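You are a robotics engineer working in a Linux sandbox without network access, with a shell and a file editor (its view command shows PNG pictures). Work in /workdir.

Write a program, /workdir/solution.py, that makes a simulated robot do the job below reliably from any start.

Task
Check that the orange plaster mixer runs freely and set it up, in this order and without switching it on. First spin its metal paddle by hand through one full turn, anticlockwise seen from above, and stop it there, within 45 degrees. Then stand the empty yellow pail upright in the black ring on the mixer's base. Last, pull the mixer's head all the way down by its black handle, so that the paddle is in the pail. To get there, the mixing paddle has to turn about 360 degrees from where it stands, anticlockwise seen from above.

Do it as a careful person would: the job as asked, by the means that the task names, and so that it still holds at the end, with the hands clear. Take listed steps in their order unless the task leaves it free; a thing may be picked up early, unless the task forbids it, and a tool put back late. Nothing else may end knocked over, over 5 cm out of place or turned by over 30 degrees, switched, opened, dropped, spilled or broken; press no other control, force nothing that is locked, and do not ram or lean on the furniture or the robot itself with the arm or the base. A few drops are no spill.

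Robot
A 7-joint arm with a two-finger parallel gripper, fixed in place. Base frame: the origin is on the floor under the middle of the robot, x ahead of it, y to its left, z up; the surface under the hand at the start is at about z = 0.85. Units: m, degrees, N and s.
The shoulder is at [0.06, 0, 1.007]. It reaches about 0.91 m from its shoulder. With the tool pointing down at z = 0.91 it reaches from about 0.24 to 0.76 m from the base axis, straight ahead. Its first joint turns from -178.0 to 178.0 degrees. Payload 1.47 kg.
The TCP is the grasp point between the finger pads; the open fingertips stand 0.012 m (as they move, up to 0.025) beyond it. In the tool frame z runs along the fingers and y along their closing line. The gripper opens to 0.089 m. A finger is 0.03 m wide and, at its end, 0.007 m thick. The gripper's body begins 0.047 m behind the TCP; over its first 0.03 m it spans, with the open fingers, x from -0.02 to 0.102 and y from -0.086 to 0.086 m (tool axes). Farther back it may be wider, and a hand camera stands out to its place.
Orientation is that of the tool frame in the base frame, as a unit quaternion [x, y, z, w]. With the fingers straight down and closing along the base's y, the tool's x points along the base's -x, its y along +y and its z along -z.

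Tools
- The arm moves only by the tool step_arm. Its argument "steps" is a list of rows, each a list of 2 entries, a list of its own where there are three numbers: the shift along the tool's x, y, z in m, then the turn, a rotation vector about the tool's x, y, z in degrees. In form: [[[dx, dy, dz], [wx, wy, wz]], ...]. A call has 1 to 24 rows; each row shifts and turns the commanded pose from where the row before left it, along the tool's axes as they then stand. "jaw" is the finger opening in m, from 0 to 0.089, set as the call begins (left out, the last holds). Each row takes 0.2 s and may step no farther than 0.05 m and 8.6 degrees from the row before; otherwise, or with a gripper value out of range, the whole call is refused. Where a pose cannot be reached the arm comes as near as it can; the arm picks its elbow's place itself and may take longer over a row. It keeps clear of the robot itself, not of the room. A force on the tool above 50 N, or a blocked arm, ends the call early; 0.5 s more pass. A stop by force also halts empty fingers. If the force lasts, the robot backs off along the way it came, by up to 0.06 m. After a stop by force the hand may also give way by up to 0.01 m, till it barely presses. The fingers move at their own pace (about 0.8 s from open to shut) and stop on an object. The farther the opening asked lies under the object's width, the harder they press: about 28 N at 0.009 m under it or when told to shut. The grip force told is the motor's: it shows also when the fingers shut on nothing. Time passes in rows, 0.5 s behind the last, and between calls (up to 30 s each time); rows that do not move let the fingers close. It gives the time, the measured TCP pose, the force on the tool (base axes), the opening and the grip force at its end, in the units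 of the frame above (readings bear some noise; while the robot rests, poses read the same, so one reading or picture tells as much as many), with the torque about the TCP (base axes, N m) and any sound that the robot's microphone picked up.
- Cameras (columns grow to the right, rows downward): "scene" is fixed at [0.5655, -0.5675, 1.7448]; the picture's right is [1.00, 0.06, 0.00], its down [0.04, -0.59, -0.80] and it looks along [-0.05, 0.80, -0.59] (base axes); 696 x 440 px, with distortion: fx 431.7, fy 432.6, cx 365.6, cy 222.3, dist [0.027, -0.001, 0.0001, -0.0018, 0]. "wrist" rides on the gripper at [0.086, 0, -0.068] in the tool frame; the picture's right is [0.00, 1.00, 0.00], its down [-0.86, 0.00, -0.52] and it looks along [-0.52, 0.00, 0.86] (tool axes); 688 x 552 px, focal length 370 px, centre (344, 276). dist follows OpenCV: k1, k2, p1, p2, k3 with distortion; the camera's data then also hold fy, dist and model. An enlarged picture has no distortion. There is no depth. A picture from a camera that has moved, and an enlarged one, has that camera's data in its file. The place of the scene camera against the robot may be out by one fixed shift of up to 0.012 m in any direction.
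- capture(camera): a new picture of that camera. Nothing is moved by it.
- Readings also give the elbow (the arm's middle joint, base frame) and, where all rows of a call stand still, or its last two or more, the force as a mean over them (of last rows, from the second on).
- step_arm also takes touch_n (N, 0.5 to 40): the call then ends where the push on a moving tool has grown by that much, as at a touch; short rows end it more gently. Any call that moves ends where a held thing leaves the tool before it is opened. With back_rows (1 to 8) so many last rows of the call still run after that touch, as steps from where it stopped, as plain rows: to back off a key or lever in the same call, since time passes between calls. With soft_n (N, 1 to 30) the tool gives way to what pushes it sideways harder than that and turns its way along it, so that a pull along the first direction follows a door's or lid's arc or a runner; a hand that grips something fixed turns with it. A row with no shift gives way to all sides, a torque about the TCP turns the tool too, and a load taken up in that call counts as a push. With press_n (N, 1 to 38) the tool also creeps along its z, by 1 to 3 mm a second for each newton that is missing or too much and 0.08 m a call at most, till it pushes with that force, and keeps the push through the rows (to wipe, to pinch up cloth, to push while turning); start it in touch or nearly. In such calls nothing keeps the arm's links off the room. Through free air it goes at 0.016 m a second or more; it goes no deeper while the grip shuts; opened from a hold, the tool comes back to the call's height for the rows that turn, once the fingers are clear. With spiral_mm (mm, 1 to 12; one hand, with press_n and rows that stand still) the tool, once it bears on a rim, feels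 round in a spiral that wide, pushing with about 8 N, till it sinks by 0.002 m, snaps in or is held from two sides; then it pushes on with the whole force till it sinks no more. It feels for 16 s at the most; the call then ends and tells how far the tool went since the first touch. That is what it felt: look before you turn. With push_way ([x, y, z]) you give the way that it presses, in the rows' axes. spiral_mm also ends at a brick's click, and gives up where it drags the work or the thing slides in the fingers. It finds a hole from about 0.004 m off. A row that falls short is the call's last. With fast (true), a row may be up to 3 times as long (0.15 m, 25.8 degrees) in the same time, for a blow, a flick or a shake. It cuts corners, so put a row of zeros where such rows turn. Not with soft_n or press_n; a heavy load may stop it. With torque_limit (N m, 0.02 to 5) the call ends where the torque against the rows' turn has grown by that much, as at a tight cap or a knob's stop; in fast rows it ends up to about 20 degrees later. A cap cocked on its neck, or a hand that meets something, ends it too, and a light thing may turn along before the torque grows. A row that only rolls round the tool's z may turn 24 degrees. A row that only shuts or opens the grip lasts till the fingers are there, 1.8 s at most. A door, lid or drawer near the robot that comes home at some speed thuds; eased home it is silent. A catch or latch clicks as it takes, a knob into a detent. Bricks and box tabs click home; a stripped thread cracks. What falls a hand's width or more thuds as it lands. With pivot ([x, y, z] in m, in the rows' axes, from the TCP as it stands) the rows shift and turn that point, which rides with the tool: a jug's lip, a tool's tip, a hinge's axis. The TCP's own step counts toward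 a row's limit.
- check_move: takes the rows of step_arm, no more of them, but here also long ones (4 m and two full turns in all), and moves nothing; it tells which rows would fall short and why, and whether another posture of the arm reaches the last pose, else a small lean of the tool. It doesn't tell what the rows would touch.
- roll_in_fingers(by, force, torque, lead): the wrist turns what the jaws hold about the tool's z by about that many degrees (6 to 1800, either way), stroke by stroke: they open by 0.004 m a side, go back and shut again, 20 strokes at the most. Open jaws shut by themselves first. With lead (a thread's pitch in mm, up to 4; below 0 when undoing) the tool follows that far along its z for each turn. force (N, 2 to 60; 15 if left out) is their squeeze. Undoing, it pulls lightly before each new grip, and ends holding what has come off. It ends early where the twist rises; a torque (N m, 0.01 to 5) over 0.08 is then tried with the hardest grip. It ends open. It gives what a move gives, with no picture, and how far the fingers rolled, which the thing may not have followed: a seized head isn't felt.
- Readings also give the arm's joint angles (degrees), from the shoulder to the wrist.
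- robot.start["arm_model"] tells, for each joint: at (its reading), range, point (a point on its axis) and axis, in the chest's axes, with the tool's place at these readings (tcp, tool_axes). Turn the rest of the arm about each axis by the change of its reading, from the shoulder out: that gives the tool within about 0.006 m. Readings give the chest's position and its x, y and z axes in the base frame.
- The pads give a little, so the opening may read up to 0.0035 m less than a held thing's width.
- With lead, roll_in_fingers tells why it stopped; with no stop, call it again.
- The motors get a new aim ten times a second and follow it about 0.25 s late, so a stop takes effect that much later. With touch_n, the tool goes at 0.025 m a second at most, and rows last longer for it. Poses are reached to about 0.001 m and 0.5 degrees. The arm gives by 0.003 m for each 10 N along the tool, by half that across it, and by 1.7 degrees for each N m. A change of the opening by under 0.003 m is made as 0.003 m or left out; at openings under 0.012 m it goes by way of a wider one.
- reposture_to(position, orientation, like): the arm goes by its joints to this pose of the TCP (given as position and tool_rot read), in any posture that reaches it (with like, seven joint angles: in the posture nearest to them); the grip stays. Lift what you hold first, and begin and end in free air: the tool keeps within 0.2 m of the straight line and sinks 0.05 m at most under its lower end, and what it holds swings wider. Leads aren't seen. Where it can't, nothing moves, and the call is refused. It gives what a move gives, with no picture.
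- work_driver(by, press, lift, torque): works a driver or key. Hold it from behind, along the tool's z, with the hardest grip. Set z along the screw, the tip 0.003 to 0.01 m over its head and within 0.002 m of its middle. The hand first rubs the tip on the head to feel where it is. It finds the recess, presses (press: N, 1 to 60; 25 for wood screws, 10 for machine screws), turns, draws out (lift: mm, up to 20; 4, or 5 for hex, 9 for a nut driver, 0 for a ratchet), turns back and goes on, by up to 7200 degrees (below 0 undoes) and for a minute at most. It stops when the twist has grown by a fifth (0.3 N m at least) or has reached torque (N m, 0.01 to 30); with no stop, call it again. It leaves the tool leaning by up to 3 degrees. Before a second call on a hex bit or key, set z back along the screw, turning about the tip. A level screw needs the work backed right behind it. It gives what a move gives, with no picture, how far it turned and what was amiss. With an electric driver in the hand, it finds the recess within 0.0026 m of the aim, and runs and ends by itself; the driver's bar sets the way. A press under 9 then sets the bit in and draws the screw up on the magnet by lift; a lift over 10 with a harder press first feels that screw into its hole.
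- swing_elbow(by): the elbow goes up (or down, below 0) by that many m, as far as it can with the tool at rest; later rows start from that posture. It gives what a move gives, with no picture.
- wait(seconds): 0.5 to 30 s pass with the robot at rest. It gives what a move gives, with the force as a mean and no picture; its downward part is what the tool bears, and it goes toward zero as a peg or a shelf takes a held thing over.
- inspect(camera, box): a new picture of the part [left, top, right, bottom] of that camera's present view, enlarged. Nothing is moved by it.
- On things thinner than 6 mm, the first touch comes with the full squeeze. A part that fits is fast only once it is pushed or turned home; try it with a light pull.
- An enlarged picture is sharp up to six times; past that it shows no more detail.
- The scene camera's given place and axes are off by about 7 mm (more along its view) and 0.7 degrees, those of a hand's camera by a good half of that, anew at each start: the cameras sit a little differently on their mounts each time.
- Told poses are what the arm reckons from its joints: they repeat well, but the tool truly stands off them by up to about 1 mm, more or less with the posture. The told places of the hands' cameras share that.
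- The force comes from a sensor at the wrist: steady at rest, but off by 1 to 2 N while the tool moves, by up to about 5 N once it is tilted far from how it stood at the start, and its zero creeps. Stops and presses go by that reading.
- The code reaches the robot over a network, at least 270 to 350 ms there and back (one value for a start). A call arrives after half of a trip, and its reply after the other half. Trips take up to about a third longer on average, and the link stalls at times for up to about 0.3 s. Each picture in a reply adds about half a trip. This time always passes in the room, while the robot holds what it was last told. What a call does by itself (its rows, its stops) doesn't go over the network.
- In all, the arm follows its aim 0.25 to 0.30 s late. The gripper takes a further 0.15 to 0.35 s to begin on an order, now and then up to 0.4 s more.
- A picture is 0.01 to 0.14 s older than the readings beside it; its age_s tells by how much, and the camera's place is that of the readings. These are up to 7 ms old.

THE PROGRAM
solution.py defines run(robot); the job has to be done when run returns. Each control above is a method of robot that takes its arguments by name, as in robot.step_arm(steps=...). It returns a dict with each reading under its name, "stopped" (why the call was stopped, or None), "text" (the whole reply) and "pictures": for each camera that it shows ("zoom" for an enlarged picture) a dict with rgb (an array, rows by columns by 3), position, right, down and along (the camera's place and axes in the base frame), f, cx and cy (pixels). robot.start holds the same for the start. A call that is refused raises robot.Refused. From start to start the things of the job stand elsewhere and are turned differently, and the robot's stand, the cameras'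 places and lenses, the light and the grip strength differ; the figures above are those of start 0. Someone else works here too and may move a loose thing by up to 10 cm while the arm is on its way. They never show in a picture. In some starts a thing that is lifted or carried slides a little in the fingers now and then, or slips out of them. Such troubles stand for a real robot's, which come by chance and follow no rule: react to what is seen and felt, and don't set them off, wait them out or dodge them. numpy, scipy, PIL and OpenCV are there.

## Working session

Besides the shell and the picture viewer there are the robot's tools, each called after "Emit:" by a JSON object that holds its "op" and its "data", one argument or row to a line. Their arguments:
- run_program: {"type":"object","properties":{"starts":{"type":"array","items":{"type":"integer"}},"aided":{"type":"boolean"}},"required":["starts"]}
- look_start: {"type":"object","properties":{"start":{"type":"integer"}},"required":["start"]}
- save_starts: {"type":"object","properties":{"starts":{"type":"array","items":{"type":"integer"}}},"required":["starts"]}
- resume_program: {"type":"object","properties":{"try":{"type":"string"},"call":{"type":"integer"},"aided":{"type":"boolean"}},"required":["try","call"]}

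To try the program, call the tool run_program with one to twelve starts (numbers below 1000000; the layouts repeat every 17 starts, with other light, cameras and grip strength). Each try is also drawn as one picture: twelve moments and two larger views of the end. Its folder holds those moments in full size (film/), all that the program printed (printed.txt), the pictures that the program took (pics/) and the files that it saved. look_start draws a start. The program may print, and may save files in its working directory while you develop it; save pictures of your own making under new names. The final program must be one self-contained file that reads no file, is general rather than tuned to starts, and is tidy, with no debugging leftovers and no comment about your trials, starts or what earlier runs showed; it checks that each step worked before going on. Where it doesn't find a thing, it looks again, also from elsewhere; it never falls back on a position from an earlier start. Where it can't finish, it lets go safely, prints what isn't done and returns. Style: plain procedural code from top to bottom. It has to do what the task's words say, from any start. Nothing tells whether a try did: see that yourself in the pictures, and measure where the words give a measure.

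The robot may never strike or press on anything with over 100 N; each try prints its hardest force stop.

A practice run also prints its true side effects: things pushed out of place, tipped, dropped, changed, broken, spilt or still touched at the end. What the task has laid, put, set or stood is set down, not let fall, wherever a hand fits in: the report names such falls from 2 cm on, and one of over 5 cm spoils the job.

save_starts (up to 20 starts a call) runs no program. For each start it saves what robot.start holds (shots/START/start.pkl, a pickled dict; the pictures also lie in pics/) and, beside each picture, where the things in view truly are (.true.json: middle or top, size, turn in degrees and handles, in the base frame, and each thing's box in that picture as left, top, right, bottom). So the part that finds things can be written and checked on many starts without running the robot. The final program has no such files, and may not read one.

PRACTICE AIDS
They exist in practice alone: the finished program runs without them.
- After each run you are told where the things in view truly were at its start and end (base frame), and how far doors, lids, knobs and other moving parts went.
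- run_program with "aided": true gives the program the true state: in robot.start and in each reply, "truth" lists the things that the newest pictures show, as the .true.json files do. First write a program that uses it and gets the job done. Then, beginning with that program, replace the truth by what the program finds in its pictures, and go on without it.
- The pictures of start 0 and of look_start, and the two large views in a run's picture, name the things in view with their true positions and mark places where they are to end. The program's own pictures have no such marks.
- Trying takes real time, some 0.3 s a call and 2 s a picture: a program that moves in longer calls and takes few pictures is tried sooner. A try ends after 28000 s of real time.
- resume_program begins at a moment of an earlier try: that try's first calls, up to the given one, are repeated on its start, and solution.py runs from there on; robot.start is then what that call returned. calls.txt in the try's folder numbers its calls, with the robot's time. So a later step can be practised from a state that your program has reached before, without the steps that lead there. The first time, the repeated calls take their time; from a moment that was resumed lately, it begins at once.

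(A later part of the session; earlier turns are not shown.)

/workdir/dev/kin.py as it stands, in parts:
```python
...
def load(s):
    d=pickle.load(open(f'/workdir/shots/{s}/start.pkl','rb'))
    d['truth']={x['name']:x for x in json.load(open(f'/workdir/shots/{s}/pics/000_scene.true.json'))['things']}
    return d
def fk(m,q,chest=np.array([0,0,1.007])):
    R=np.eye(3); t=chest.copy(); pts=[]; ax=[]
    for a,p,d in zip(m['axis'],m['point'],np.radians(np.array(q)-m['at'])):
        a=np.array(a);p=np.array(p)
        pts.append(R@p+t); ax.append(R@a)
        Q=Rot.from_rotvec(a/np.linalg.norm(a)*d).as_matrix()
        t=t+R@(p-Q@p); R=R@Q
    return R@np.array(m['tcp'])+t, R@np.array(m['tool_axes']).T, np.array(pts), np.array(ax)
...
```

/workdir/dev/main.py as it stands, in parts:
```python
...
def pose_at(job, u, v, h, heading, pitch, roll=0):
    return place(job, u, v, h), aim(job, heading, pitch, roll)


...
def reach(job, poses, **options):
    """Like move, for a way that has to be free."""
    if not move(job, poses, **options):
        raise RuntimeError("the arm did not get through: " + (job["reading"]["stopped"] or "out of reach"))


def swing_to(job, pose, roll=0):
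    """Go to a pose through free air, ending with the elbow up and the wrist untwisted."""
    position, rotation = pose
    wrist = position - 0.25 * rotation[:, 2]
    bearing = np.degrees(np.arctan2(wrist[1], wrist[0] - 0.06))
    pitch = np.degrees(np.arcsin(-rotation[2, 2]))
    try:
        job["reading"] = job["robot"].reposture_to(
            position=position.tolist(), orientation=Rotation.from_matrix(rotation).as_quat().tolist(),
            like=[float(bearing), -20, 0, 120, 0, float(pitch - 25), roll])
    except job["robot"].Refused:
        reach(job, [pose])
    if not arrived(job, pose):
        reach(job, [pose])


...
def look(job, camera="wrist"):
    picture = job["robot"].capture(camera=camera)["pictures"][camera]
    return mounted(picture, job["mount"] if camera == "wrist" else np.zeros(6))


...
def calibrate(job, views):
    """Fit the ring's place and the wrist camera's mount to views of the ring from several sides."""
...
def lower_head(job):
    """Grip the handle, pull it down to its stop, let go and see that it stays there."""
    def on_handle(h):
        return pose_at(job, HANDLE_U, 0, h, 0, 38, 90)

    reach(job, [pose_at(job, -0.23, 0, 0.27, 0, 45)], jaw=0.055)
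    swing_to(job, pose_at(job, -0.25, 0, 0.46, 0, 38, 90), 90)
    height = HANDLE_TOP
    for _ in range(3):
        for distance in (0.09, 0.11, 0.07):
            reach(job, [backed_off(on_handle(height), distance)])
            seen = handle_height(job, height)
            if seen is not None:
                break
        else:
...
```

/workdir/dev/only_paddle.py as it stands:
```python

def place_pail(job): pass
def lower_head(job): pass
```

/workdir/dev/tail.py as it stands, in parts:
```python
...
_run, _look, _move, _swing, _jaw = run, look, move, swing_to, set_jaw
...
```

```bash
cd /workdir; for d in runs/013*; do echo == $d; grep -E "survey|swing|wing_angle|spin_paddle<<" $d/trace.txt | sed -n '4,16p' | sed -E 's/.*\] (\[[-0-9, ]*\]) .*/\1/' | tr '\n' ' '; echo; grep CAL $d/trace.txt; done; grep -n "def survey_mixer" -A 26 dev/main.py
```

```text
== runs/013_start14
[53, -29, -46, 136, 2, 37, -42] [19, -59, -17, 156, -10, 37, -7] [47, -70, -50, 158, 31, 1, -78] [56, -66, -47, 160, 34, -17, -74] [56, -66, -50, 161, 25, -16, -68] [54, -64, -50, 161, 19, -16, -61] [53, -64, -52, 162, 8, -16, -54] [51, -62, -55, 162, -6, -16, -41] [51, -61, -56, 161, -11, -16, -37] [43, -68, -53, 165, -12, -9, -37] [7, -59, 0, 156, 5, 39, -7] 
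CAL [0.6193 0.0514 0.8702] 1.0 [-0.7  1.4  0.2] [ 0.1  3.2 -4.4 -6.3 -0.4 -0.5]
== runs/013_start15
[60, 3, -8, 113, 34, 41, -60] [49, -30, 3, 141, 17, 24, -20] [94, 20, -82, 126, -61, -76, 53] [106, 20, -86, 129, -53, -67, 51] [106, 16, -84, 130, -54, -64, 48] [73, 3, -45, 132, -55, -54, 38] [66, 2, -38, 132, -54, -54, 37] [57, 2, -29, 132, -54, -54, 36] [51, 2, -23, 132, -54, -53, 37] [50, -3, -24, 137, -58, -54, 37] [67, -30, -10, 140, -14, 25, 12] 
CAL [0.4733 0.5446 0.8702] 45.0 [-0.7  0.6  0.2] [ 0.5 -2.1  4.1  0.4  7.8  9. ]
== runs/013_start2
[101, -25, -50, 132, 5, 37, -45] [63, -54, -17, 154, -8, 34, -8] [95, -66, -49, 153, 50, 0, -94] [110, -69, -49, 154, 50, -22, -93] [109, -68, -49, 155, 46, -22, -89] [107, -66, -50, 156, 38, -20, -81] [106, -65, -51, 157, 32, -19, -76] [104, -64, -53, 159, 20, -19, -65] [103, -63, -54, 159, 15, -18, -60] [92, -67, -49, 163, 16, -12, -59] [51, -55, 0, 154, 5, 36, -7] 
CAL [0.4383 0.4383 0.8697] 45.0 [ 0.3  0.3 -0.3] [-1.4  1.7  2.6 -6.6  4.3 -2.1]
== runs/013_start5
[39, 1, -37, 115, 36, 44, -66] [16, -33, -14, 143, 4, 26, -17] [-1, 7, -32, 125, -72, -68, 48] [4, 2, -28, 132, -62, -58, 40] [-1, 3, -24, 131, -63, -58, 42] [-9, 2, -16, 132, -62, -58, 40] [-13, 2, -11, 131, -62, -58, 40] [-20, 2, -4, 132, -62, -57, 40] [-22, 2, -3, 131, -62, -57, 40] [-24, -2, -5, 135, -67, -60, 42] [-6, -35, 10, 143, 21, 28, -19] 
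CAL [0.7197 0.0503 0.8695] 0.0 [-0.3  0.3 -0.5] [ 0.9  2.7  6.8 -3.   8.6 -4.1]
== runs/013_start8
[61, -27, -47, 136, -4, 33, -30] [24, -56, -12, 155, -17, 36, 8] [55, -68, -48, 163, 25, -13, -68] [63, -59, -44, 162, 28, -29, -61] [60, -57, -46, 163, 18, -28, -53] [54, -52, -47, 164, 3, -27, -38] [51, -49, -50, 164, -14, -27, -24] [41, -40, -49, 161, -37, -32, 1] [32, -33, -45, 158, -50, -36, 16] [27, -42, -45, 163, -56, -31, 17] [16, -56, 2, 154, -6, 37, 12] 
CAL [0.6199 0.0992 0.8702] -0.5 [-0.1 -0.8  0.2] [  2.9   3.6  -4.5  -5.3 -11.6   6.9]
== runs/013_start9
[16, 0, -8, 116, 32, 38, -56] [4, -32, 5, 143, 14, 25, -16] [80, -63, -60, 146, 34, -21, -84] [91, -60, -63, 143, 33, -35, -80] [90, -59, -64, 144, 31, -35, -78] [89, -56, -64, 144, 28, -34, -73] [88, -56, -65, 145, 25, -33, -71] [86, -53, -65, 145, 21, -32, -65] [86, -52, -66, 145, 19, -31, -62] [76, -54, -59, 151, 20, -30, -61] [25, -33, -10, 142, -20, 27, 19] 
CAL [0.7202 0.0998 0.8694] -1.0 [ 0.2 -0.2 -0.6] [ 4.   2.5  5.4 -0.2  0.  -2.7]
294:def survey_mixer(job):
295-    """Find the mixer, bring the hand round to its front and measure the ring's place closely."""
296-    search_mixer(job)
297-    views = [mounted(job["robot"].start["pictures"]["wrist"], np.zeros(6))]
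298-    position, rotation = tool_pose(job)
299-    u, v, h = on_mixer(job, position)
300-    reach(job, [(place(job, min(u, -0.33), v, h), rotation)])
301-    for back, heading in ((0.21, 0), (0.24, 20), (0.24, -20)):
302-        swing_to(job, pose_at(job, -back, 0, 0.25, heading, 45))
303-        views.append(look(job))
304-        ring, yaw, lead = spot_mixer(views[-1])
305-        if lead > 0.12:
306-            job["ring"], job["yaw"] = ring, yaw
307-            break
308-    else:
309-        raise RuntimeError("the mixer is not where it seemed to be")
310-    for way in ([(-0.12, 0.07, 0.18, -30, 42)], [(-0.14, 0, 0.18, 15, 48), (-0.095, 0.03, 0.17, 45, 55)]):
311-        reach(job, [pose_at(job, *point) for point in way])
312-        views.append(look(job))
313-    reach(job, [pose_at(job, -0.2, -0.03, 0.24, 15, 45)])
314-    swing_to(job, pose_at(job, -0.135, -0.08, 0.285, 30, 5))
315-    calibrate(job, views + [look(job)])
316-
317-
318-# ---------------------------------------------------------------- the paddle
319-
320-def paddle_evidence(job, view, wings):
```

```bash
cd /workdir/dev && cat > bulge.py <<'E'
import sys,glob,re,ast
import numpy as np
from kin import load,fk
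np.set_printoptions(precision=3,suppress=True,linewidth=170)
m=load(0)['arm_model']
def Rz(a): a=np.radians(a); return np.array([[np.cos(a),-np.sin(a),0],[np.sin(a),np.cos(a),0],[0,0,1]])
for d in sorted(glob.glob('/workdir/runs/'+sys.argv[1])):
    L=open(d+'/trace.txt').read().split('\n')
    cal=[l for l in L if l.startswith('CAL')][0]
    ring=np.array(re.search(r'\[(.*?)\]',cal).group(1).split(),float); yaw=float(cal.split(']')[1].split()[0])
    prev=None; out=[]
    for l in L:
        q=re.search(r'\] (\[[-0-9, ]*\]) ',l)
        if not q: continue
        q=np.array(ast.literal_eval(q.group(1)),float)
        if 'swing' in l and prev is not None:
            P=[];C=[];E=[]
            for t in np.linspace(0,1,41):
                p,R,pts,ax=fk(m,prev+(q-prev)*t)
                P.append(Rz(-yaw)@(p+0.02*R[:,2]-ring)); C.append(Rz(-yaw)@(p+R@[0.1,0,-0.06]-ring)); E.append(pts[3])
            P=np.array(P);C=np.array(C)
            out.append('  tip: umax %.3f rmin %.3f h %.2f..%.2f v %.2f..%.2f| cam umax %.3f hmax %.2f | elbow zmin %.2f'%(P[:,0].max(),np.hypot(P[:,0],P[:,1]).min(),P[:,2].min(),P[:,2].max(),P[:,1].min(),P[:,1].max(),C[:,0].max(),C[:,2].max(),np.array(E)[:,2].min()))
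        prev=q
    print(d.split('/')[-1]); print('\n'.join(out))
E
python bulge.py '013*'; python bulge.py '012*'
```

```text
013_start14
  tip: umax -0.204 rmin 0.204 h 0.23..0.34 v -0.01..0.06| cam umax -0.189 hmax 0.42 | elbow zmin 1.19
  tip: umax -0.117 rmin 0.136 h 0.22..0.30 v -0.07..-0.01| cam umax -0.173 hmax 0.42 | elbow zmin 1.14
  tip: umax -0.130 rmin 0.142 h 0.23..0.30 v -0.06..0.01| cam umax -0.182 hmax 0.41 | elbow zmin 1.15
013_start15
  tip: umax -0.208 rmin 0.210 h 0.24..0.34 v -0.29..-0.02| cam umax -0.193 hmax 0.42 | elbow zmin 1.27
  tip: umax -0.059 rmin 0.141 h 0.23..0.29 v -0.17..-0.02| cam umax -0.117 hmax 0.40 | elbow zmin 1.28
  tip: umax -0.107 rmin 0.119 h 0.23..0.29 v -0.05..0.00| cam umax -0.152 hmax 0.41 | elbow zmin 1.29
013_start2
  tip: umax -0.181 rmin 0.181 h 0.23..0.34 v -0.15..0.01| cam umax -0.162 hmax 0.42 | elbow zmin 1.24
  tip: umax -0.116 rmin 0.135 h 0.23..0.32 v -0.07..-0.00| cam umax -0.172 hmax 0.43 | elbow zmin 1.16
  tip: umax -0.132 rmin 0.146 h 0.24..0.31 v -0.06..0.01| cam umax -0.184 hmax 0.43 | elbow zmin 1.15
013_start5
  tip: umax -0.205 rmin 0.206 h 0.23..0.34 v -0.01..0.04| cam umax -0.191 hmax 0.42 | elbow zmin 1.25
  tip: umax -0.071 rmin 0.128 h 0.22..0.33 v -0.13..-0.02| cam umax -0.130 hmax 0.44 | elbow zmin 1.28
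  tip: umax -0.090 rmin 0.131 h 0.23..0.33 v -0.11..-0.00| cam umax -0.145 hmax 0.44 | elbow zmin 1.28
013_start8
  tip: umax -0.205 rmin 0.205 h 0.23..0.34 v -0.01..0.02| cam umax -0.189 hmax 0.42 | elbow zmin 1.21
  tip: umax -0.115 rmin 0.133 h 0.23..0.31 v -0.07..-0.00| cam umax -0.170 hmax 0.42 | elbow zmin 1.15
  tip: umax -0.116 rmin 0.130 h 0.24..0.28 v -0.06..0.00| cam umax -0.154 hmax 0.40 | elbow zmin 1.21
013_start9
  tip: umax -0.205 rmin 0.205 h 0.24..0.34 v -0.01..0.04| cam umax -0.192 hmax 0.42 | elbow zmin 1.26
  tip: umax -0.123 rmin 0.137 h 0.22..0.39 v -0.07..-0.01| cam umax -0.175 hmax 0.50 | elbow zmin 1.16
  tip: umax -0.132 rmin 0.145 h 0.23..0.35 v -0.06..0.03| cam umax -0.183 hmax 0.46 | elbow zmin 1.20
012_start10
  tip: umax -0.204 rmin 0.204 h 0.23..0.34 v -0.01..0.11| cam umax -0.189 hmax 0.42 | elbow zmin 1.23
  tip: umax -0.133 rmin 0.145 h 0.23..0.34 v -0.06..0.00| cam umax -0.184 hmax 0.45 | elbow zmin 1.15
  tip: umax -0.215 rmin 0.215 h 0.25..0.45 v 0.00..0.02| cam umax -0.201 hmax 0.50 | elbow zmin 1.22
012_start12
  tip: umax -0.199 rmin 0.199 h 0.24..0.34 v 0.01..0.04| cam umax -0.186 hmax 0.42 | elbow zmin 1.25
  tip: umax -0.114 rmin 0.141 h 0.24..0.32 v -0.10..0.00| cam umax -0.167 hmax 0.44 | elbow zmin 1.24
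  tip: umax -0.216 rmin 0.216 h 0.26..0.45 v -0.00..0.03| cam umax -0.205 hmax 0.50 | elbow zmin 1.21
012_start13
  tip: umax -0.162 rmin 0.162 h 0.23..0.34 v -0.01..0.03| cam umax -0.147 hmax 0.42 | elbow zmin 1.25
  tip: umax -0.102 rmin 0.141 h 0.24..0.32 v -0.13..-0.00| cam umax -0.158 hmax 0.44 | elbow zmin 1.24
  tip: umax -0.217 rmin 0.217 h 0.25..0.45 v -0.01..0.02| cam umax -0.202 hmax 0.50 | elbow zmin 1.22
012_start14
  tip: umax -0.204 rmin 0.204 h 0.24..0.34 v -0.01..0.06| cam umax -0.189 hmax 0.42 | elbow zmin 1.19
  tip: umax -0.096 rmin 0.133 h 0.24..0.32 v -0.10..0.00| cam umax -0.147 hmax 0.44 | elbow zmin 1.20
  tip: umax -0.214 rmin 0.214 h 0.26..0.45 v -0.00..0.01| cam umax -0.202 hmax 0.50 | elbow zmin 1.18
012_start15
  tip: umax -0.208 rmin 0.210 h 0.24..0.34 v -0.29..-0.02| cam umax -0.193 hmax 0.42 | elbow zmin 1.27
012_start16
  tip: umax -0.199 rmin 0.200 h 0.24..0.34 v 0.01..0.05| cam umax -0.186 hmax 0.42 | elbow zmin 1.24
  tip: umax -0.103 rmin 0.141 h 0.24..0.33 v -0.12..0.01| cam umax -0.159 hmax 0.44 | elbow zmin 1.24
  tip: umax -0.216 rmin 0.216 h 0.26..0.45 v 0.00..0.03| cam umax -0.204 hmax 0.50 | elbow zmin 1.22
012_start2
  tip: umax -0.179 rmin 0.179 h 0.24..0.34 v -0.15..0.01| cam umax -0.161 hmax 0.42 | elbow zmin 1.24
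  tip: umax -0.106 rmin 0.138 h 0.24..0.32 v -0.10..-0.00| cam umax -0.158 hmax 0.44 | elbow zmin 1.22
  tip: umax -0.215 rmin 0.215 h 0.25..0.44 v -0.00..0.02| cam umax -0.200 hmax 0.49 | elbow zmin 1.20
012_start8
  tip: umax -0.207 rmin 0.207 h 0.23..0.34 v -0.00..0.02| cam umax -0.191 hmax 0.42 | elbow zmin 1.21
  tip: umax -0.095 rmin 0.116 h 0.24..0.30 v -0.07..0.01| cam umax -0.143 hmax 0.42 | elbow zmin 1.21
  tip: umax -0.217 rmin 0.217 h 0.26..0.45 v 0.00..0.02| cam umax -0.203 hmax 0.50 | elbow zmin 1.19
012_start9
  tip: umax -0.204 rmin 0.204 h 0.24..0.34 v -0.01..0.04| cam umax -0.191 hmax 0.42 | elbow zmin 1.26
  tip: umax -0.132 rmin 0.144 h 0.23..0.28 v -0.06..0.01| cam umax -0.183 hmax 0.39 | elbow zmin 1.20
  tip: umax -0.210 rmin 0.210 h 0.25..0.44 v -0.01..0.00| cam umax -0.199 hmax 0.49 | elbow zmin 1.27
```

```bash
cd /workdir && python - <<'E'
s=open('dev/main.py').read()
old=s[s.index("def swing_to(job, pose, roll=0):"):s.index("    except job[\"robot\"].Refused:\n        reach(job, [pose])")]
new='''def swing_to(job, pose, wrist=(0, 32, 0)):
    """Go to a pose through free air, ending with the elbow up and the wrist's joints near these angles."""
    position, rotation = pose
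    x, y, _ = position - 0.25 * rotation[:, 2]
    try:
        job["reading"] = job["robot"].reposture_to(
            position=position.tolist(), orientation=Rotation.from_matrix(rotation).as_quat().tolist(),
            like=[float(np.degrees(np.arctan2(y, x - 0.06))), -25, 0, 140, *wrist])
'''
s=s.replace(old,new)
s=s.replace("swing_to(job, pose_at(job, -0.135, -0.08, 0.285, 30, 5))","swing_to(job, pose_at(job, -0.15, -0.07, 0.285, 24, 5), (-65, -55, 40))")
s=s.replace("swing_to(job, pose_at(job, -0.25, 0, 0.46, 0, 38, 90), 90)","swing_to(job, pose_at(job, -0.25, 0, 0.46, 0, 38, 90), (0, 55, 90))")
open('dev/main.py','w').write(s)
t=open('dev/tail.py').read()
t=t.replace("def swing_to(job, pose, roll=0):\n    _swing(job, pose, roll)","def swing_to(job, pose, *a):\n    _swing(job, pose, *a)")
open('dev/tail.py','w').write(t)
E
cat dev/main.py dev/tail.py > solution.py; python -c "import solution"
```

```text
(no output)
```

Emit:
{"op": "run_program", "data": {
  "starts": [15,9,5,8,14,2],
  "aided": true
}}

```text
start 15: the program ran to its end; ended at 146 s after 80 calls; force stops 0; side effects: none; picture: runs/014_start15/film.png
truly, at the start (base frame, m): mixing paddle middle [0.474, 0.544, 1.192], turned to 0.0 degrees (shut 0.0, open 360.0); mixing pail middle [0.127, 0.647, 0.925], turned 73.0 degrees; mixer base top [0.474, 0.544, 0.87], turned -45.0 degrees; mixer head middle [0.488, 0.558, 1.38], slid to 0.24 (shut 0.0, open 0.24)
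truly, at the end (base frame, m): mixing paddle middle [0.474, 0.544, 0.952], turned to 361.5 degrees (shut 0.0, open 360.0); mixing pail middle [0.474, 0.545, 0.945], turned 80.0 degrees; mixer head middle [0.488, 0.558, 1.14], slid to 0.0 (shut 0.0, open 0.24); mixer switch middle [0.467, 0.389, 0.881], turned to -0.0 degrees (shut 0.0, open 50.0)
truly, parts that move: mixing paddle turns from 0 (shut) to 360 (open) degrees: 0 at the start, 0 to 361.5 on the way, 361.5 at the end; mixer head slides from 0 (shut) to 240 (open) mm: 240 at the start, 0 to 240 on the way, 0 at the end; mixer switch turns from 0 (shut) to 50 (open) degrees: -0 at the start, -0 to -0 on the way, -0 at the end; kitchen scale tare button slides from 0 (shut) to 2 (open) mm: -0 at the start, -0 to -0 on the way, -0 at the end
The paddle has turned 361 degrees.
The pail stands in the ring.
The head is all the way down.

start 9: the program ran to its end; ended at 169 s after 94 calls; force stops 0; side effects: none; picture: runs/014_start9/film.png
truly, at the start (base frame, m): mixing paddle middle [0.72, 0.1, 1.192], turned to 0.0 degrees (shut 0.0, open 360.0); mixing pail middle [0.577, 0.415, 0.925], turned 105.0 degrees; mixer base top [0.72, 0.1, 0.87], turned -90.0 degrees; mixer head middle [0.74, 0.1, 1.38], slid to 0.24 (shut 0.0, open 0.24); mixer switch middle [0.605, -0.005, 0.881], turned to -0.0 degrees (shut 0.0, open 50.0)
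truly, at the end (base frame, m): mixing paddle middle [0.72, 0.1, 0.952], turned to 360.7 degrees (shut 0.0, open 360.0); mixing pail middle [0.72, 0.1, 0.945], turned 122.0 degrees; mixer head middle [0.74, 0.1, 1.14], slid to 0.0 (shut 0.0, open 0.24); mixer switch middle [0.605, -0.005, 0.881], turned to -0.0 degrees (shut 0.0, open 50.0); measuring jug middle [0.85, 0.314, 0.922], turned 110.0 degrees
truly, parts that move: mixing paddle turns from 0 (shut) to 360 (open) degrees: 0 at the start, 0 to 360.7 on the way, 360.7 at the end; mixer head slides from 0 (shut) to 240 (open) mm: 240 at the start, 0 to 240 on the way, 0 at the end; mixer switch turns from 0 (shut) to 50 (open) degrees: -0 at the start, -0 to -0 on the way, -0 at the end; kitchen scale tare button slides from 0 (shut) to 2 (open) mm: -0 at the start, -0 to -0 on the way, -0 at the end
The paddle has turned 361 degrees.
The pail stands in the ring.
The head is all the way down.

start 5: the program ran to its end; ended at 133 s after 73 calls; force stops 0; side effects: none; picture: runs/014_start5/film.png
truly, at the start (base frame, m): mixing paddle middle [0.72, 0.05, 1.192], turned to 0.0 degrees (shut 0.0, open 360.0); mixing pail middle [0.651, 0.322, 0.925], turned -71.0 degrees; mixer base top [0.72, 0.05, 0.87], turned -90.0 degrees; mixer head middle [0.74, 0.05, 1.38], slid to 0.24 (shut 0.0, open 0.24); mixer switch middle [0.605, -0.055, 0.881], turned to -0.0 degrees (shut 0.0, open 50.0)
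truly, at the end (base frame, m): mixing paddle middle [0.72, 0.05, 0.952], turned to 348.6 degrees (shut 0.0, open 360.0); mixing pail middle [0.72, 0.05, 0.945], turned -66.0 degrees; mixer head middle [0.74, 0.05, 1.14], slid to 0.0 (shut 0.0, open 0.24); mixer switch middle [0.605, -0.055, 0.881], turned to -0.0 degrees (shut 0.0, open 50.0)
truly, parts that move: mixing paddle turns from 0 (shut) to 360 (open) degrees: 0 at the start, 0 to 348.6 on the way, 348.6 at the end; mixer head slides from 0 (shut) to 240 (open) mm: 240 at the start, 0 to 240 on the way, 0 at the end; mixer switch turns from 0 (shut) to 50 (open) degrees: -0 at the start, -0 to -0 on the way, -0 at the end; kitchen scale tare button slides from 0 (shut) to 2 (open) mm: -0 at the start, -0 to -0 on the way, -0 at the end
The paddle has turned 351 degrees.
The pail stands in the ring.
The head is all the way down.

start 8: the program ran to its end; ended at 149 s after 78 calls; force stops 0; side effects: none; picture: runs/014_start8/film.png
truly, at the start (base frame, m): mixing paddle middle [0.62, 0.1, 1.192], turned to 0.0 degrees (shut 0.0, open 360.0); mixing pail middle [0.55, 0.401, 0.925], turned 176.0 degrees; mixer base top [0.62, 0.1, 0.87], turned -90.0 degrees; mixer head middle [0.64, 0.1, 1.38], slid to 0.24 (shut 0.0, open 0.24); mixer switch middle [0.505, -0.005, 0.881], turned to -0.0 degrees (shut 0.0, open 50.0)
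truly, at the end (base frame, m): mixing paddle middle [0.62, 0.1, 0.952], turned to 361.4 degrees (shut 0.0, open 360.0); mixing pail middle [0.62, 0.1, 0.945], turned -179.0 degrees; mixer head middle [0.64, 0.1, 1.14], slid to 0.0 (shut 0.0, open 0.24); mixer switch middle [0.505, -0.005, 0.881], turned to -0.0 degrees (shut 0.0, open 50.0)
truly, parts that move: mixing paddle turns from 0 (shut) to 360 (open) degrees: 0 at the start, 0 to 361.4 on the way, 361.4 at the end; mixer head slides from 0 (shut) to 240 (open) mm: 240 at the start, -0 to 240 on the way, 0 at the end; mixer switch turns from 0 (shut) to 50 (open) degrees: -0 at the start, -0 to -0 on the way, -0 at the end; kitchen scale tare button slides from 0 (shut) to 2 (open) mm: -0 at the start, -0 to -0 on the way, -0 at the end
The paddle has turned 360 degrees.
The pail stands in the ring.
The head is all the way down.

start 14: the program ran to its end; ended at 153 s after 78 calls; force stops 0; side effects: none; picture: runs/014_start14/film.png
truly, at the start (base frame, m): mixing paddle middle [0.62, 0.05, 1.192], turned to 0.0 degrees (shut 0.0, open 360.0); mixing pail middle [0.453, 0.336, 0.925], turned 80.0 degrees; mixer base top [0.62, 0.05, 0.87], turned -90.0 degrees; mixer head middle [0.64, 0.05, 1.38], slid to 0.24 (shut 0.0, open 0.24); mixer switch middle [0.505, -0.055, 0.881], turned to -0.0 degrees (shut 0.0, open 50.0)
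truly, at the end (base frame, m): mixing paddle middle [0.62, 0.05, 0.952], turned to 358.1 degrees (shut 0.0, open 360.0); mixing pail middle [0.619, 0.051, 0.945], turned 83.0 degrees; mixer head middle [0.64, 0.05, 1.14], slid to 0.0 (shut 0.0, open 0.24); mixer switch middle [0.505, -0.055, 0.881], turned to -0.0 degrees (shut 0.0, open 50.0)
truly, parts that move: mixing paddle turns from 0 (shut) to 360 (open) degrees: 0 at the start, 0 to 358.1 on the way, 358.1 at the end; mixer head slides from 0 (shut) to 240 (open) mm: 240 at the start, 0 to 240 on the way, 0 at the end; mixer switch turns from 0 (shut) to 50 (open) degrees: -0 at the start, -0 to -0 on the way, -0 at the end; kitchen scale tare button slides from 0 (shut) to 2 (open) mm: -0 at the start, -0 to -0 on the way, -0 at the end
The paddle has turned 358 degrees.
The pail stands in the ring.
The head is all the way down.

start 2: the program ran to its end; ended at 146 s after 78 calls; force stops 0; side effects: none; picture: runs/014_start2/film.png
truly, at the start (base frame, m): mixing paddle middle [0.438, 0.438, 1.192], turned to 0.0 degrees (shut 0.0, open 360.0); mixing pail middle [0.116, 0.445, 0.925], turned 106.0 degrees; mixer base top [0.438, 0.438, 0.87], turned -45.0 degrees; mixer head middle [0.452, 0.452, 1.38], slid to 0.24 (shut 0.0, open 0.24); mixer switch middle [0.431, 0.283, 0.881], turned to -0.0 degrees (shut 0.0, open 50.0)
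truly, at the end (base frame, m): mixing paddle middle [0.438, 0.438, 0.952], turned to 359.5 degrees (shut 0.0, open 360.0); mixing pail middle [0.439, 0.439, 0.945], turned 108.0 degrees; mixer base top [0.438, 0.438, 0.87], turned -45.0 degrees; mixer head middle [0.452, 0.452, 1.14], slid to 0.0 (shut 0.0, open 0.24); mixer switch middle [0.431, 0.283, 0.881], turned to -0.0 degrees (shut 0.0, open 50.0)
truly, parts that move: mixing paddle turns from 0 (shut) to 360 (open) degrees: 0 at the start, 0 to 359.5 on the way, 359.5 at the end; mixer head slides from 0 (shut) to 240 (open) mm: 240 at the start, 0 to 240 on the way, 0 at the end; mixer switch turns from 0 (shut) to 50 (open) degrees: -0 at the start, -0 to -0 on the way, -0 at the end; kitchen scale tare button slides from 0 (shut) to 2 (open) mm: -0 at the start, -0 to -0 on the way, -0 at the end
The paddle has turned 360 degrees.
The pail stands in the ring.
The head is all the way down.
```

```bash
cd /workdir; for d in runs/014*; do echo == $d; grep -E "survey|swing|wing_angle|spin_paddle<<" $d/trace.txt | sed -n '1,17p' | sed -E 's/.*\] (\[[-0-9, ]*\]) .*/\1/' | tr '\n' ' '; echo; grep CAL $d/trace.txt; done; cd dev; python bulge.py '014*'
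```

```text
== runs/014_start14
[90, -50, -27, 102, -24, 122, -122] [11, -61, -1, 156, -11, 41, 14] [-22, -34, 44, 142, -25, 34, 70] [53, -29, -46, 136, 2, 37, -42] [19, -59, -18, 155, -10, 38, -7] [-80, -20, 36, 149, -72, -80, 49] [-77, -17, 40, 146, -69, -74, 49] [-85, -19, 46, 146, -67, -77, 49] [-92, -22, 52, 145, -66, -80, 51] [-145, 31, 120, 150, -73, -39, 30] [-132, 53, 116, 158, -50, -20, -2] [-137, 43, 116, 153, -68, -28, 20] [-140, 54, 115, 152, -88, -21, 34] [7, -59, -1, 156, 4, 39, -6] [15, -55, 0, 122, -12, 63, 105] 
CAL [0.6193 0.0506 0.8701] 1.0 [-0.7  0.6  0.1] [ 1.9  2.4 -4.7 -8.4 -5.   8.6]
== runs/014_start15
[52, -38, -26, 100, -18, 114, -157] [44, -34, 11, 142, -2, 27, 11] [-19, -8, 88, 118, -47, 41, 84] [52, 3, -1, 112, 34, 42, -62] [44, -29, 6, 140, 25, 26, -29] [123, -60, -73, 126, -149, 1, 93] [132, -58, -78, 119, -148, 2, 91] [132, -60, -77, 120, -146, 3, 89] [132, -59, -77, 119, -148, 3, 92] [133, -60, -78, 120, -147, 3, 89] [132, -60, -78, 120, -146, 3, 88] [132, -60, -78, 120, -146, 3, 88] [124, -60, -74, 124, -146, 1, 90] [56, -30, -1, 140, 2, 25, -4] [54, -35, 4, 113, -9, 51, 104] 
CAL [0.4733 0.5446 0.8704] 47.0 [-0.7  0.6  0.4] [ 0.6 -2.1  3.9  0.7  7.7  9.4]
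== runs/014_start2
[66, -36, -23, 100, -14, 113, -138] [56, -50, -2, 152, -14, 35, 18] [21, -30, 44, 140, -29, 33, 72] [102, -25, -51, 132, 5, 38, -46] [65, -54, -20, 153, -9, 35, -9] [97, -63, -69, 141, -122, -10, 64] [107, -68, -71, 140, -123, -1, 62] [107, -68, -71, 139, -124, -1, 62] [107, -66, -71, 139, -124, -2, 64] [107, -66, -71, 139, -125, -2, 64] [107, -65, -70, 138, -125, -3, 65] [107, -67, -71, 139, -124, -1, 64] [96, -61, -68, 142, -120, -11, 63] [49, -55, 0, 154, 9, 36, -12] [57, -53, 0, 122, -10, 60, 102] 
CAL [0.4383 0.4383 0.8698] 46.0 [ 0.3  0.3 -0.2] [-1.3  1.7  2.6 -6.3  4.3 -1.7]
== runs/014_start5
[96, -42, -42, 91, -31, 119, -134] [3, -37, 4, 145, -7, 28, 13] [-48, -10, 68, 122, -46, 39, 83] [18, 1, -16, 115, 35, 43, -64] [5, -32, -3, 143, 17, 26, -25] [67, -56, -66, 150, -2, -20, -47] [76, -53, -70, 145, -2, -23, -47] [76, -51, -71, 145, -6, -23, -43] [75, -49, -74, 145, -16, -24, -33] [74, -48, -74, 144, -20, -24, -29] [46, 4, -71, 132, -60, -60, 42] [45, -10, -71, 137, -67, -52, 36] [8, -35, -2, 144, 3, 26, -6] [4, -39, 4, 115, -6, 52, 101] 
CAL [0.7197 0.0502 0.8694] -0.5 [-0.3  0.2 -0.6] [ 1.2  3.2  7.1 -2.   8.1 -4.3]
== runs/014_start8
[76, -42, -23, 102, -17, 116, -129] [22, -57, 0, 154, -21, 42, 31] [-13, -22, 44, 133, -38, 46, 86] [59, -26, -45, 136, -1, 32, -32] [24, -57, -12, 156, -16, 36, 8] [-61, -26, 26, 155, -66, -72, 49] [-58, -23, 31, 152, -60, -67, 47] [-65, -24, 37, 152, -60, -69, 48] [-36, -20, 12, 153, -60, -60, 42] [-44, -21, 19, 153, -59, -62, 43] [-37, -20, 13, 154, -60, -60, 41] [-43, -21, 18, 153, -60, -62, 43] [-44, -25, 12, 156, -67, -65, 47] [16, -56, 2, 154, -7, 37, 12] [19, -51, 6, 120, -17, 64, 116] 
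CAL [0.6202 0.0995 0.8686] -0.5 [ 0.2 -0.5 -1.4] [  2.6   4.6  -2.6  -2.7 -10.2   0.5]
== runs/014_start9
[100, -39, -44, 90, -29, 117, -131] [5, -34, 8, 142, -12, 28, 23] [-32, 3, 64, 114, -58, 55, 94] [16, 1, -8, 116, 33, 39, -57] [4, -32, 5, 143, 15, 25, -16] [-108, -36, 73, 138, -51, -82, 62] [-110, -31, 81, 132, -50, -74, 59] [-110, -31, 81, 132, -50, -74, 59] [-112, -33, 82, 132, -49, -76, 60] [-111, -35, 81, 132, -49, -77, 61] [-113, -36, 81, 131, -48, -78, 62] [-112, -38, 80, 132, -48, -79, 64] [-106, -32, 73, 137, -53, -79, 60] [9, -33, 4, 143, -2, 25, 6] [12, -36, 6, 113, -15, 54, 113] 
CAL [0.7202 0.0998 0.8689] -1.0 [ 0.2 -0.2 -1.1] [ 3.9  2.9  6.   0.8  0.3 -3.5]
014_start14
  tip: umax -0.204 rmin 0.204 h 0.23..0.34 v -0.01..0.06| cam umax -0.189 hmax 0.42 | elbow zmin 1.19
  tip: umax -0.080 rmin 0.116 h 0.23..0.35 v -0.12..-0.03| cam umax -0.148 hmax 0.46 | elbow zmin 1.20
  tip: umax -0.087 rmin 0.088 h -0.08..0.30 v -0.13..0.00| cam umax -0.074 hmax 0.40 | elbow zmin 1.20
  tip: umax -0.215 rmin 0.215 h 0.26..0.44 v -0.00..0.01| cam umax -0.202 hmax 0.49 | elbow zmin 1.18
014_start15
  tip: umax -0.211 rmin 0.211 h 0.24..0.34 v -0.27..-0.01| cam umax -0.197 hmax 0.42 | elbow zmin 1.27
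  tip: umax -0.140 rmin 0.150 h 0.23..0.43 v -0.09..-0.02| cam umax -0.178 hmax 0.54 | elbow zmin 1.17
  tip: umax -0.130 rmin 0.146 h 0.24..0.42 v -0.08..0.00| cam umax -0.182 hmax 0.53 | elbow zmin 1.17
  tip: umax -0.217 rmin 0.217 h 0.25..0.45 v -0.00..0.01| cam umax -0.202 hmax 0.50 | elbow zmin 1.27
014_start2
  tip: umax -0.180 rmin 0.180 h 0.23..0.34 v -0.14..0.00| cam umax -0.161 hmax 0.42 | elbow zmin 1.24
  tip: umax -0.122 rmin 0.146 h 0.23..0.34 v -0.10..-0.03| cam umax -0.166 hmax 0.45 | elbow zmin 1.16
  tip: umax -0.130 rmin 0.144 h 0.24..0.37 v -0.09..0.00| cam umax -0.183 hmax 0.48 | elbow zmin 1.17
  tip: umax -0.218 rmin 0.218 h 0.25..0.44 v 0.00..0.02| cam umax -0.201 hmax 0.49 | elbow zmin 1.20
014_start5
  tip: umax -0.206 rmin 0.207 h 0.23..0.34 v -0.01..0.06| cam umax -0.191 hmax 0.42 | elbow zmin 1.25
  tip: umax -0.129 rmin 0.146 h 0.22..0.33 v -0.07..-0.02| cam umax -0.171 hmax 0.44 | elbow zmin 1.19
  tip: umax -0.099 rmin 0.136 h 0.23..0.30 v -0.09..0.00| cam umax -0.148 hmax 0.42 | elbow zmin 1.28
  tip: umax -0.215 rmin 0.215 h 0.26..0.45 v -0.00..0.01| cam umax -0.202 hmax 0.50 | elbow zmin 1.26
014_start8
  tip: umax -0.205 rmin 0.205 h 0.23..0.34 v -0.00..0.02| cam umax -0.190 hmax 0.42 | elbow zmin 1.21
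  tip: umax -0.091 rmin 0.121 h 0.22..0.33 v -0.09..-0.03| cam umax -0.155 hmax 0.44 | elbow zmin 1.21
  tip: umax -0.088 rmin 0.114 h 0.24..0.32 v -0.07..0.00| cam umax -0.145 hmax 0.43 | elbow zmin 1.21
  tip: umax -0.215 rmin 0.215 h 0.26..0.44 v -0.00..0.02| cam umax -0.202 hmax 0.49 | elbow zmin 1.19
014_start9
  tip: umax -0.199 rmin 0.199 h 0.24..0.34 v -0.01..0.04| cam umax -0.185 hmax 0.42 | elbow zmin 1.26
  tip: umax -0.111 rmin 0.130 h 0.22..0.41 v -0.11..-0.02| cam umax -0.170 hmax 0.51 | elbow zmin 1.25
  tip: umax -0.107 rmin 0.118 h 0.23..0.38 v -0.06..0.00| cam umax -0.177 hmax 0.49 | elbow zmin 1.26
  tip: umax -0.216 rmin 0.216 h 0.25..0.45 v -0.00..0.02| cam umax -0.201 hmax 0.50 | elbow zmin 1.27
```

```bash
cd /workdir && grep WING runs/014_start5/trace.txt; sed -n '/SPOT/,$p' runs/014_start9/trace.txt | cut -c1-200 | head -62
```

```text
WING 89.0 90.0
WING 161.0 160.4
WING 74.0 74.19999999999999
WING 162.0 159.89999999999998
WING 80.0 78.60000000000002
SPOT [-0.146  0.318  0.   ] 1.0
   move inspect_pail<search_pail 84.8 True [-0.1858  0.2766  0.2304] [22, 3, 16, 105, 0, 40, 0] [-0.7, 0.6, 0.9] 0.06 0.1  
SPOT [-0.146  0.318 -0.02 ] 0.95
PAIL see_pail<inspect_pail [-148.2  312.3  -19.7] lean 0.2 ('err', array([ 0.7, -0.2, -0.8]), 0)
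   move grip_pail<place_pail 87.3 True [-0.2044  0.3689  0.1682] [31, 14, 17, 103, -19, 31, 14] [-1.0, 0.7, 0.6] 0.06 0.1  
SPOT [-0.148  0.318 -0.02 ] 0.58
PAIL see_pail<grip_pail [-148.1  312.7  -19.6] lean 0.1 ('err', array([ 0.6,  0.1, -0.6]), 0)
   move grip_pail<place_pail 91.2 True [-0.204   0.3691  0.1137] [32, 17, 15, 108, -24, 22, 19] [-0.7, 0.6, 1.0] 0.06 0.1  
   jaw 95.6 0.0 [-0.2041  0.3693  0.1137] [32, 17, 15, 108, -24, 22, 19] [-0.7, 0.7, 2.6] 0.0072 28.0  
PAIL held_pail<grip_pail [-144.1  318.6  -16.9] lean 1.3 ('err', array([-0.,  0.,  0.]), 1)
   move carry<bring_to_ring 98.0 True [-0.2008  0.3692  0.1544] [30, 15, 17, 103, -18, 29, 14] [-0.8, 0.6, -0.6] 0.0072 28.0  
PAIL held_pail<carry [-142.4  319.1   21.6] lean 0.3 ('err', array([ 1. ,  0.3, -0.4]), 0)
   move carry<bring_to_ring 100.9 True [-0.2029  0.2526  0.1576] [20, -1, 18, 123, 2, 24, -10] [-1.8, 3.9, 2.8] 0.0032 25.1  
PAIL held_pail<carry [-135.6  210.5  -18.6] lean 0.4 ('err', array([ 0.3,  0.1, -0.7]), 1)
   move let_go<place_pail 103.2 False [-0.2029  0.2537  0.1567] [20, -1, 18, 123, 2, 23, -10] [-1.2, 1.4, 1.2] 0.0032 25.5 stopped in row 3: the force on the tool changed by as much as was asked; the 
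   jaw 106.2 0.04 [-0.2028  0.2538  0.1567] [20, -1, 18, 123, 2, 23, -10] [-0.9, 0.7, 0.7] 0.04 0.1  
   move place_pail<<module> 107.3 True [-0.2027  0.2526  0.1896] [20, -3, 17, 119, 3, 28, -10] [-0.7, 0.0, 0.7] 0.04 0.1  
   move inspect_pail<place_pail 108.9 True [-0.1863  0.1578  0.2306] [16, -10, 10, 118, 13, 41, -20] [-0.9, 0.4, 0.8] 0.06 0.1  
SPOT [-0.14   0.209 -0.02 ] 1.0
PAIL see_pail<inspect_pail [-135.3  210.1  -19.6] lean 0.2 ('err', array([-0.1, -0.7, -0.6]), 0)
   move grip_pail<place_pail 111.6 True [-0.1915  0.2666  0.168 ] [20, 2, 18, 118, -3, 26, -5] [-0.9, 0.7, 0.9] 0.06 0.0  
SPOT [-0.135  0.216 -0.02 ] 0.55
PAIL see_pail<grip_pail [-134.9  210.2  -19.6] lean 0.2 ('err', array([ 0.2, -0.4, -0.6]), 0)
   move grip_pail<place_pail 115.5 True [-0.1904  0.2662  0.1137] [21, 6, 17, 123, -6, 16, -3] [-0.8, 0.7, 0.8] 0.06 0.1  
   jaw 118.8 0.0 [-0.1906  0.2664  0.1136] [20, 6, 17, 123, -6, 16, -3] [-1.2, 0.5, 0.9] 0.0068 28.2  
PAIL held_pail<grip_pail [-133.2  213.2  -19. ] lean 0.7 ('err', array([ 0.4,  0.1, -1. ]), 1)
   move carry<bring_to_ring 121.3 True [-0.1898  0.2653  0.1566] [20, 2, 18, 119, -2, 23, -7] [-0.8, 0.6, -0.5] 0.0068 28.0  
PAIL held_pail<carry [-132.7  212.1   23.7] lean 0.6 ('err', array([ 0.9, -0.1, -1.3]), 0)
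   move carry<bring_to_ring 123.3 True [-0.1899  0.2522  0.1565] [19, 1, 18, 121, 2, 22, -11] [-1.2, 0.7, -0.9] 0.0068 28.6  
PAIL held_pail<carry [-133.   200.4   22.9] lean 0.1 ('err', array([ 0.8,  0.4, -1.2]), 0)
   move carry<bring_to_ring 127.8 True [-0.0574  0.0514  0.1565] [4, 8, 7, 111, 27, 32, -54] [-0.7, 0.2, -0.9] 0.0068 28.2  
PAIL held_pail<carry [-1.3 -0.4 22.5] lean 0.2 ('err', array([ 0.7, -0.3, -1.5]), 0)
   move carry<bring_to_ring 129.8 True [-0.0566  0.0523  0.1515] [4, 8, 8, 111, 28, 32, -54] [-0.9, 0.7, -0.6] 0.0068 27.7  
PAIL held_pail<carry [-0.2  0.2 17.8] lean 0.1 ('err', array([ 1. ,  0.1, -1.3]), 0)
   move carry<bring_to_ring 133.1 False [-0.0551  0.0522  0.1335] [4, 10, 8, 112, 29, 29, -56] [-1.0, 0.6, 0.6] 0.0068 27.6 stopped in row 7: the force on the tool changed by as much as was asked; the
PAIL held_pail<carry [ 0.5 -0.6  0.6] lean 0.4 ('err', array([-0.1, -0.2, -0.5]), 0)
   jaw 136.9 0.04 [-0.0563  0.0523  0.1334] [4, 10, 8, 112, 29, 29, -56] [-1.0, 0.6, 0.8] 0.0404 0.0  
   move place_pail<<module> 138.2 True [-0.0558  0.0516  0.1892] [4, 7, 7, 107, 25, 37, -51] [-0.6, 0.9, 0.2] 0.0404 0.1  
   move inspect_pail<place_pail 140.1 True [-0.1104 -0.0054  0.2052] [-3, -12, 14, 134, 8, 9, -5] [-0.8, 0.8, 0.8] 0.0604 0.1  
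SPOT [ 0.001 -0.005  0.   ] 1.0
PAIL see_pail<inspect_pail [-1.  -0.5  0.5] lean 0.4 ('err', array([-0.4, -0.3, -0.6]), 0)
   move lower_head<<module> 142.8 True [-0.2299  0.0006  0.2703] [-7, -39, 21, 141, 5, 32, 12] [-0.4, 0.9, 0.9] 0.0552 0.0  
   swing 145.9  [-2.500e-01 -4.000e-04  4.604e-01] [12, -36, 6, 113, -15, 54, 113] [-0.2, 0.6, 0.7] 0.0552 0.0  
   move lower_head<<module> 147.4 True [-1.820e-01 -1.000e-04  5.302e-01] [10, -18, 6, 88, -14, 60, 109] [-0.4, 0.9, 0.9] 0.0552 0.1  
HANDLE 0.47700000000000004
   move lower_head<<module> 152.4 True [-1.108e-01 -3.000e-04  4.773e-01] [9, -11, 4, 91, -14, 50, 109] [-0.4, 0.8, 0.7] 0.0552 0.0  
   jaw 155.9 0.0 [-1.111e-01  1.000e-04  4.770e-01] [9, -11, 4, 91, -14, 50, 108] [-1.1, 1.0, 0.7] 0.0196 27.7  
   move lower_head<<module> 160.6 False [-0.1108  0.0005  0.2662] [1, -15, 9, 129, -29, 16, 126] [-0.5, -2.1, 11.2] 0.0196 28.3  
   move lower_head<<module> 163.8 False [-0.1108  0.0004  0.2367] [-3, -14, 12, 132, -34, 11, 131] [-4.1, -0.4, 1.0] 0.0196 28.1 stopped in row 12: the force on the tool changed by as much as was aske
   jaw 167.1 0.055 [-0.1096  0.0007  0.2368] [-4, -13, 12, 132, -34, 11, 132] [-0.4, 0.8, 0.9] 0.0552 0.2  
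   move lower_head<<module> 168.6 True [-1.828e-01 -2.000e-04  2.914e-01] [7, -30, 7, 137, -21, 24, 121] [-0.3, 1.0, 0.9] 0.0552 0.1  
HANDLE 0.23325096557283118
```

```bash
cd /workdir && python - <<'E'
s=open('dev/main.py').read()
old=s[s.index("    for way in ([(-0.12, 0.07, 0.18, -30, 42)],"):s.index("# ---------------------------------------------------------------- the paddle")]
new='''    # The hand comes level while it points straight ahead, so that the wrist bends up without twisting over.
    for way in ([(-0.12, 0.07, 0.18, -30, 42)],
                [(-0.14, 0, 0.18, 15, 48), (-0.095, 0.03, 0.17, 45, 55)],
                [(-0.18, 0, 0.22, 0, 45), (-0.14, 0, 0.28, 0, -3), (-0.135, -0.08, 0.285, 30, 5)]):
        reach(job, [pose_at(job, *point) for point in way])
        views.append(look(job))
    calibrate(job, views)


'''
s=s.replace(old,new)
old=s[s.index("def swing_to("):s.index("    except job[\"robot\"].Refused:\n        reach(job, [pose])")]
new='''def swing_to(job, pose, roll=0):
    """Go to a pose through free air, ending with the elbow up and the wrist untwisted."""
    position, rotation = pose
    wrist = position - 0.25 * rotation[:, 2]
    bearing = np.degrees(np.arctan2(wrist[1], wrist[0] - 0.06))
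    pitch = np.degrees(np.arcsin(-rotation[2, 2]))
    try:
        job["reading"] = job["robot"].reposture_to(
            position=position.tolist(), orientation=Rotation.from_matrix(rotation).as_quat().tolist(),
            like=[float(bearing), -20, 0, 120, 0, float(pitch - 25), roll])
'''
s=s.replace(old,new)
s=s.replace("38, 90), (0, 55, 90))","38, 90), 90)")
open('dev/main.py','w').write(s)
E
cat dev/main.py dev/tail.py dev/only_paddle.py > solution.py; python -c "import solution"
```

```text
(no output)
```

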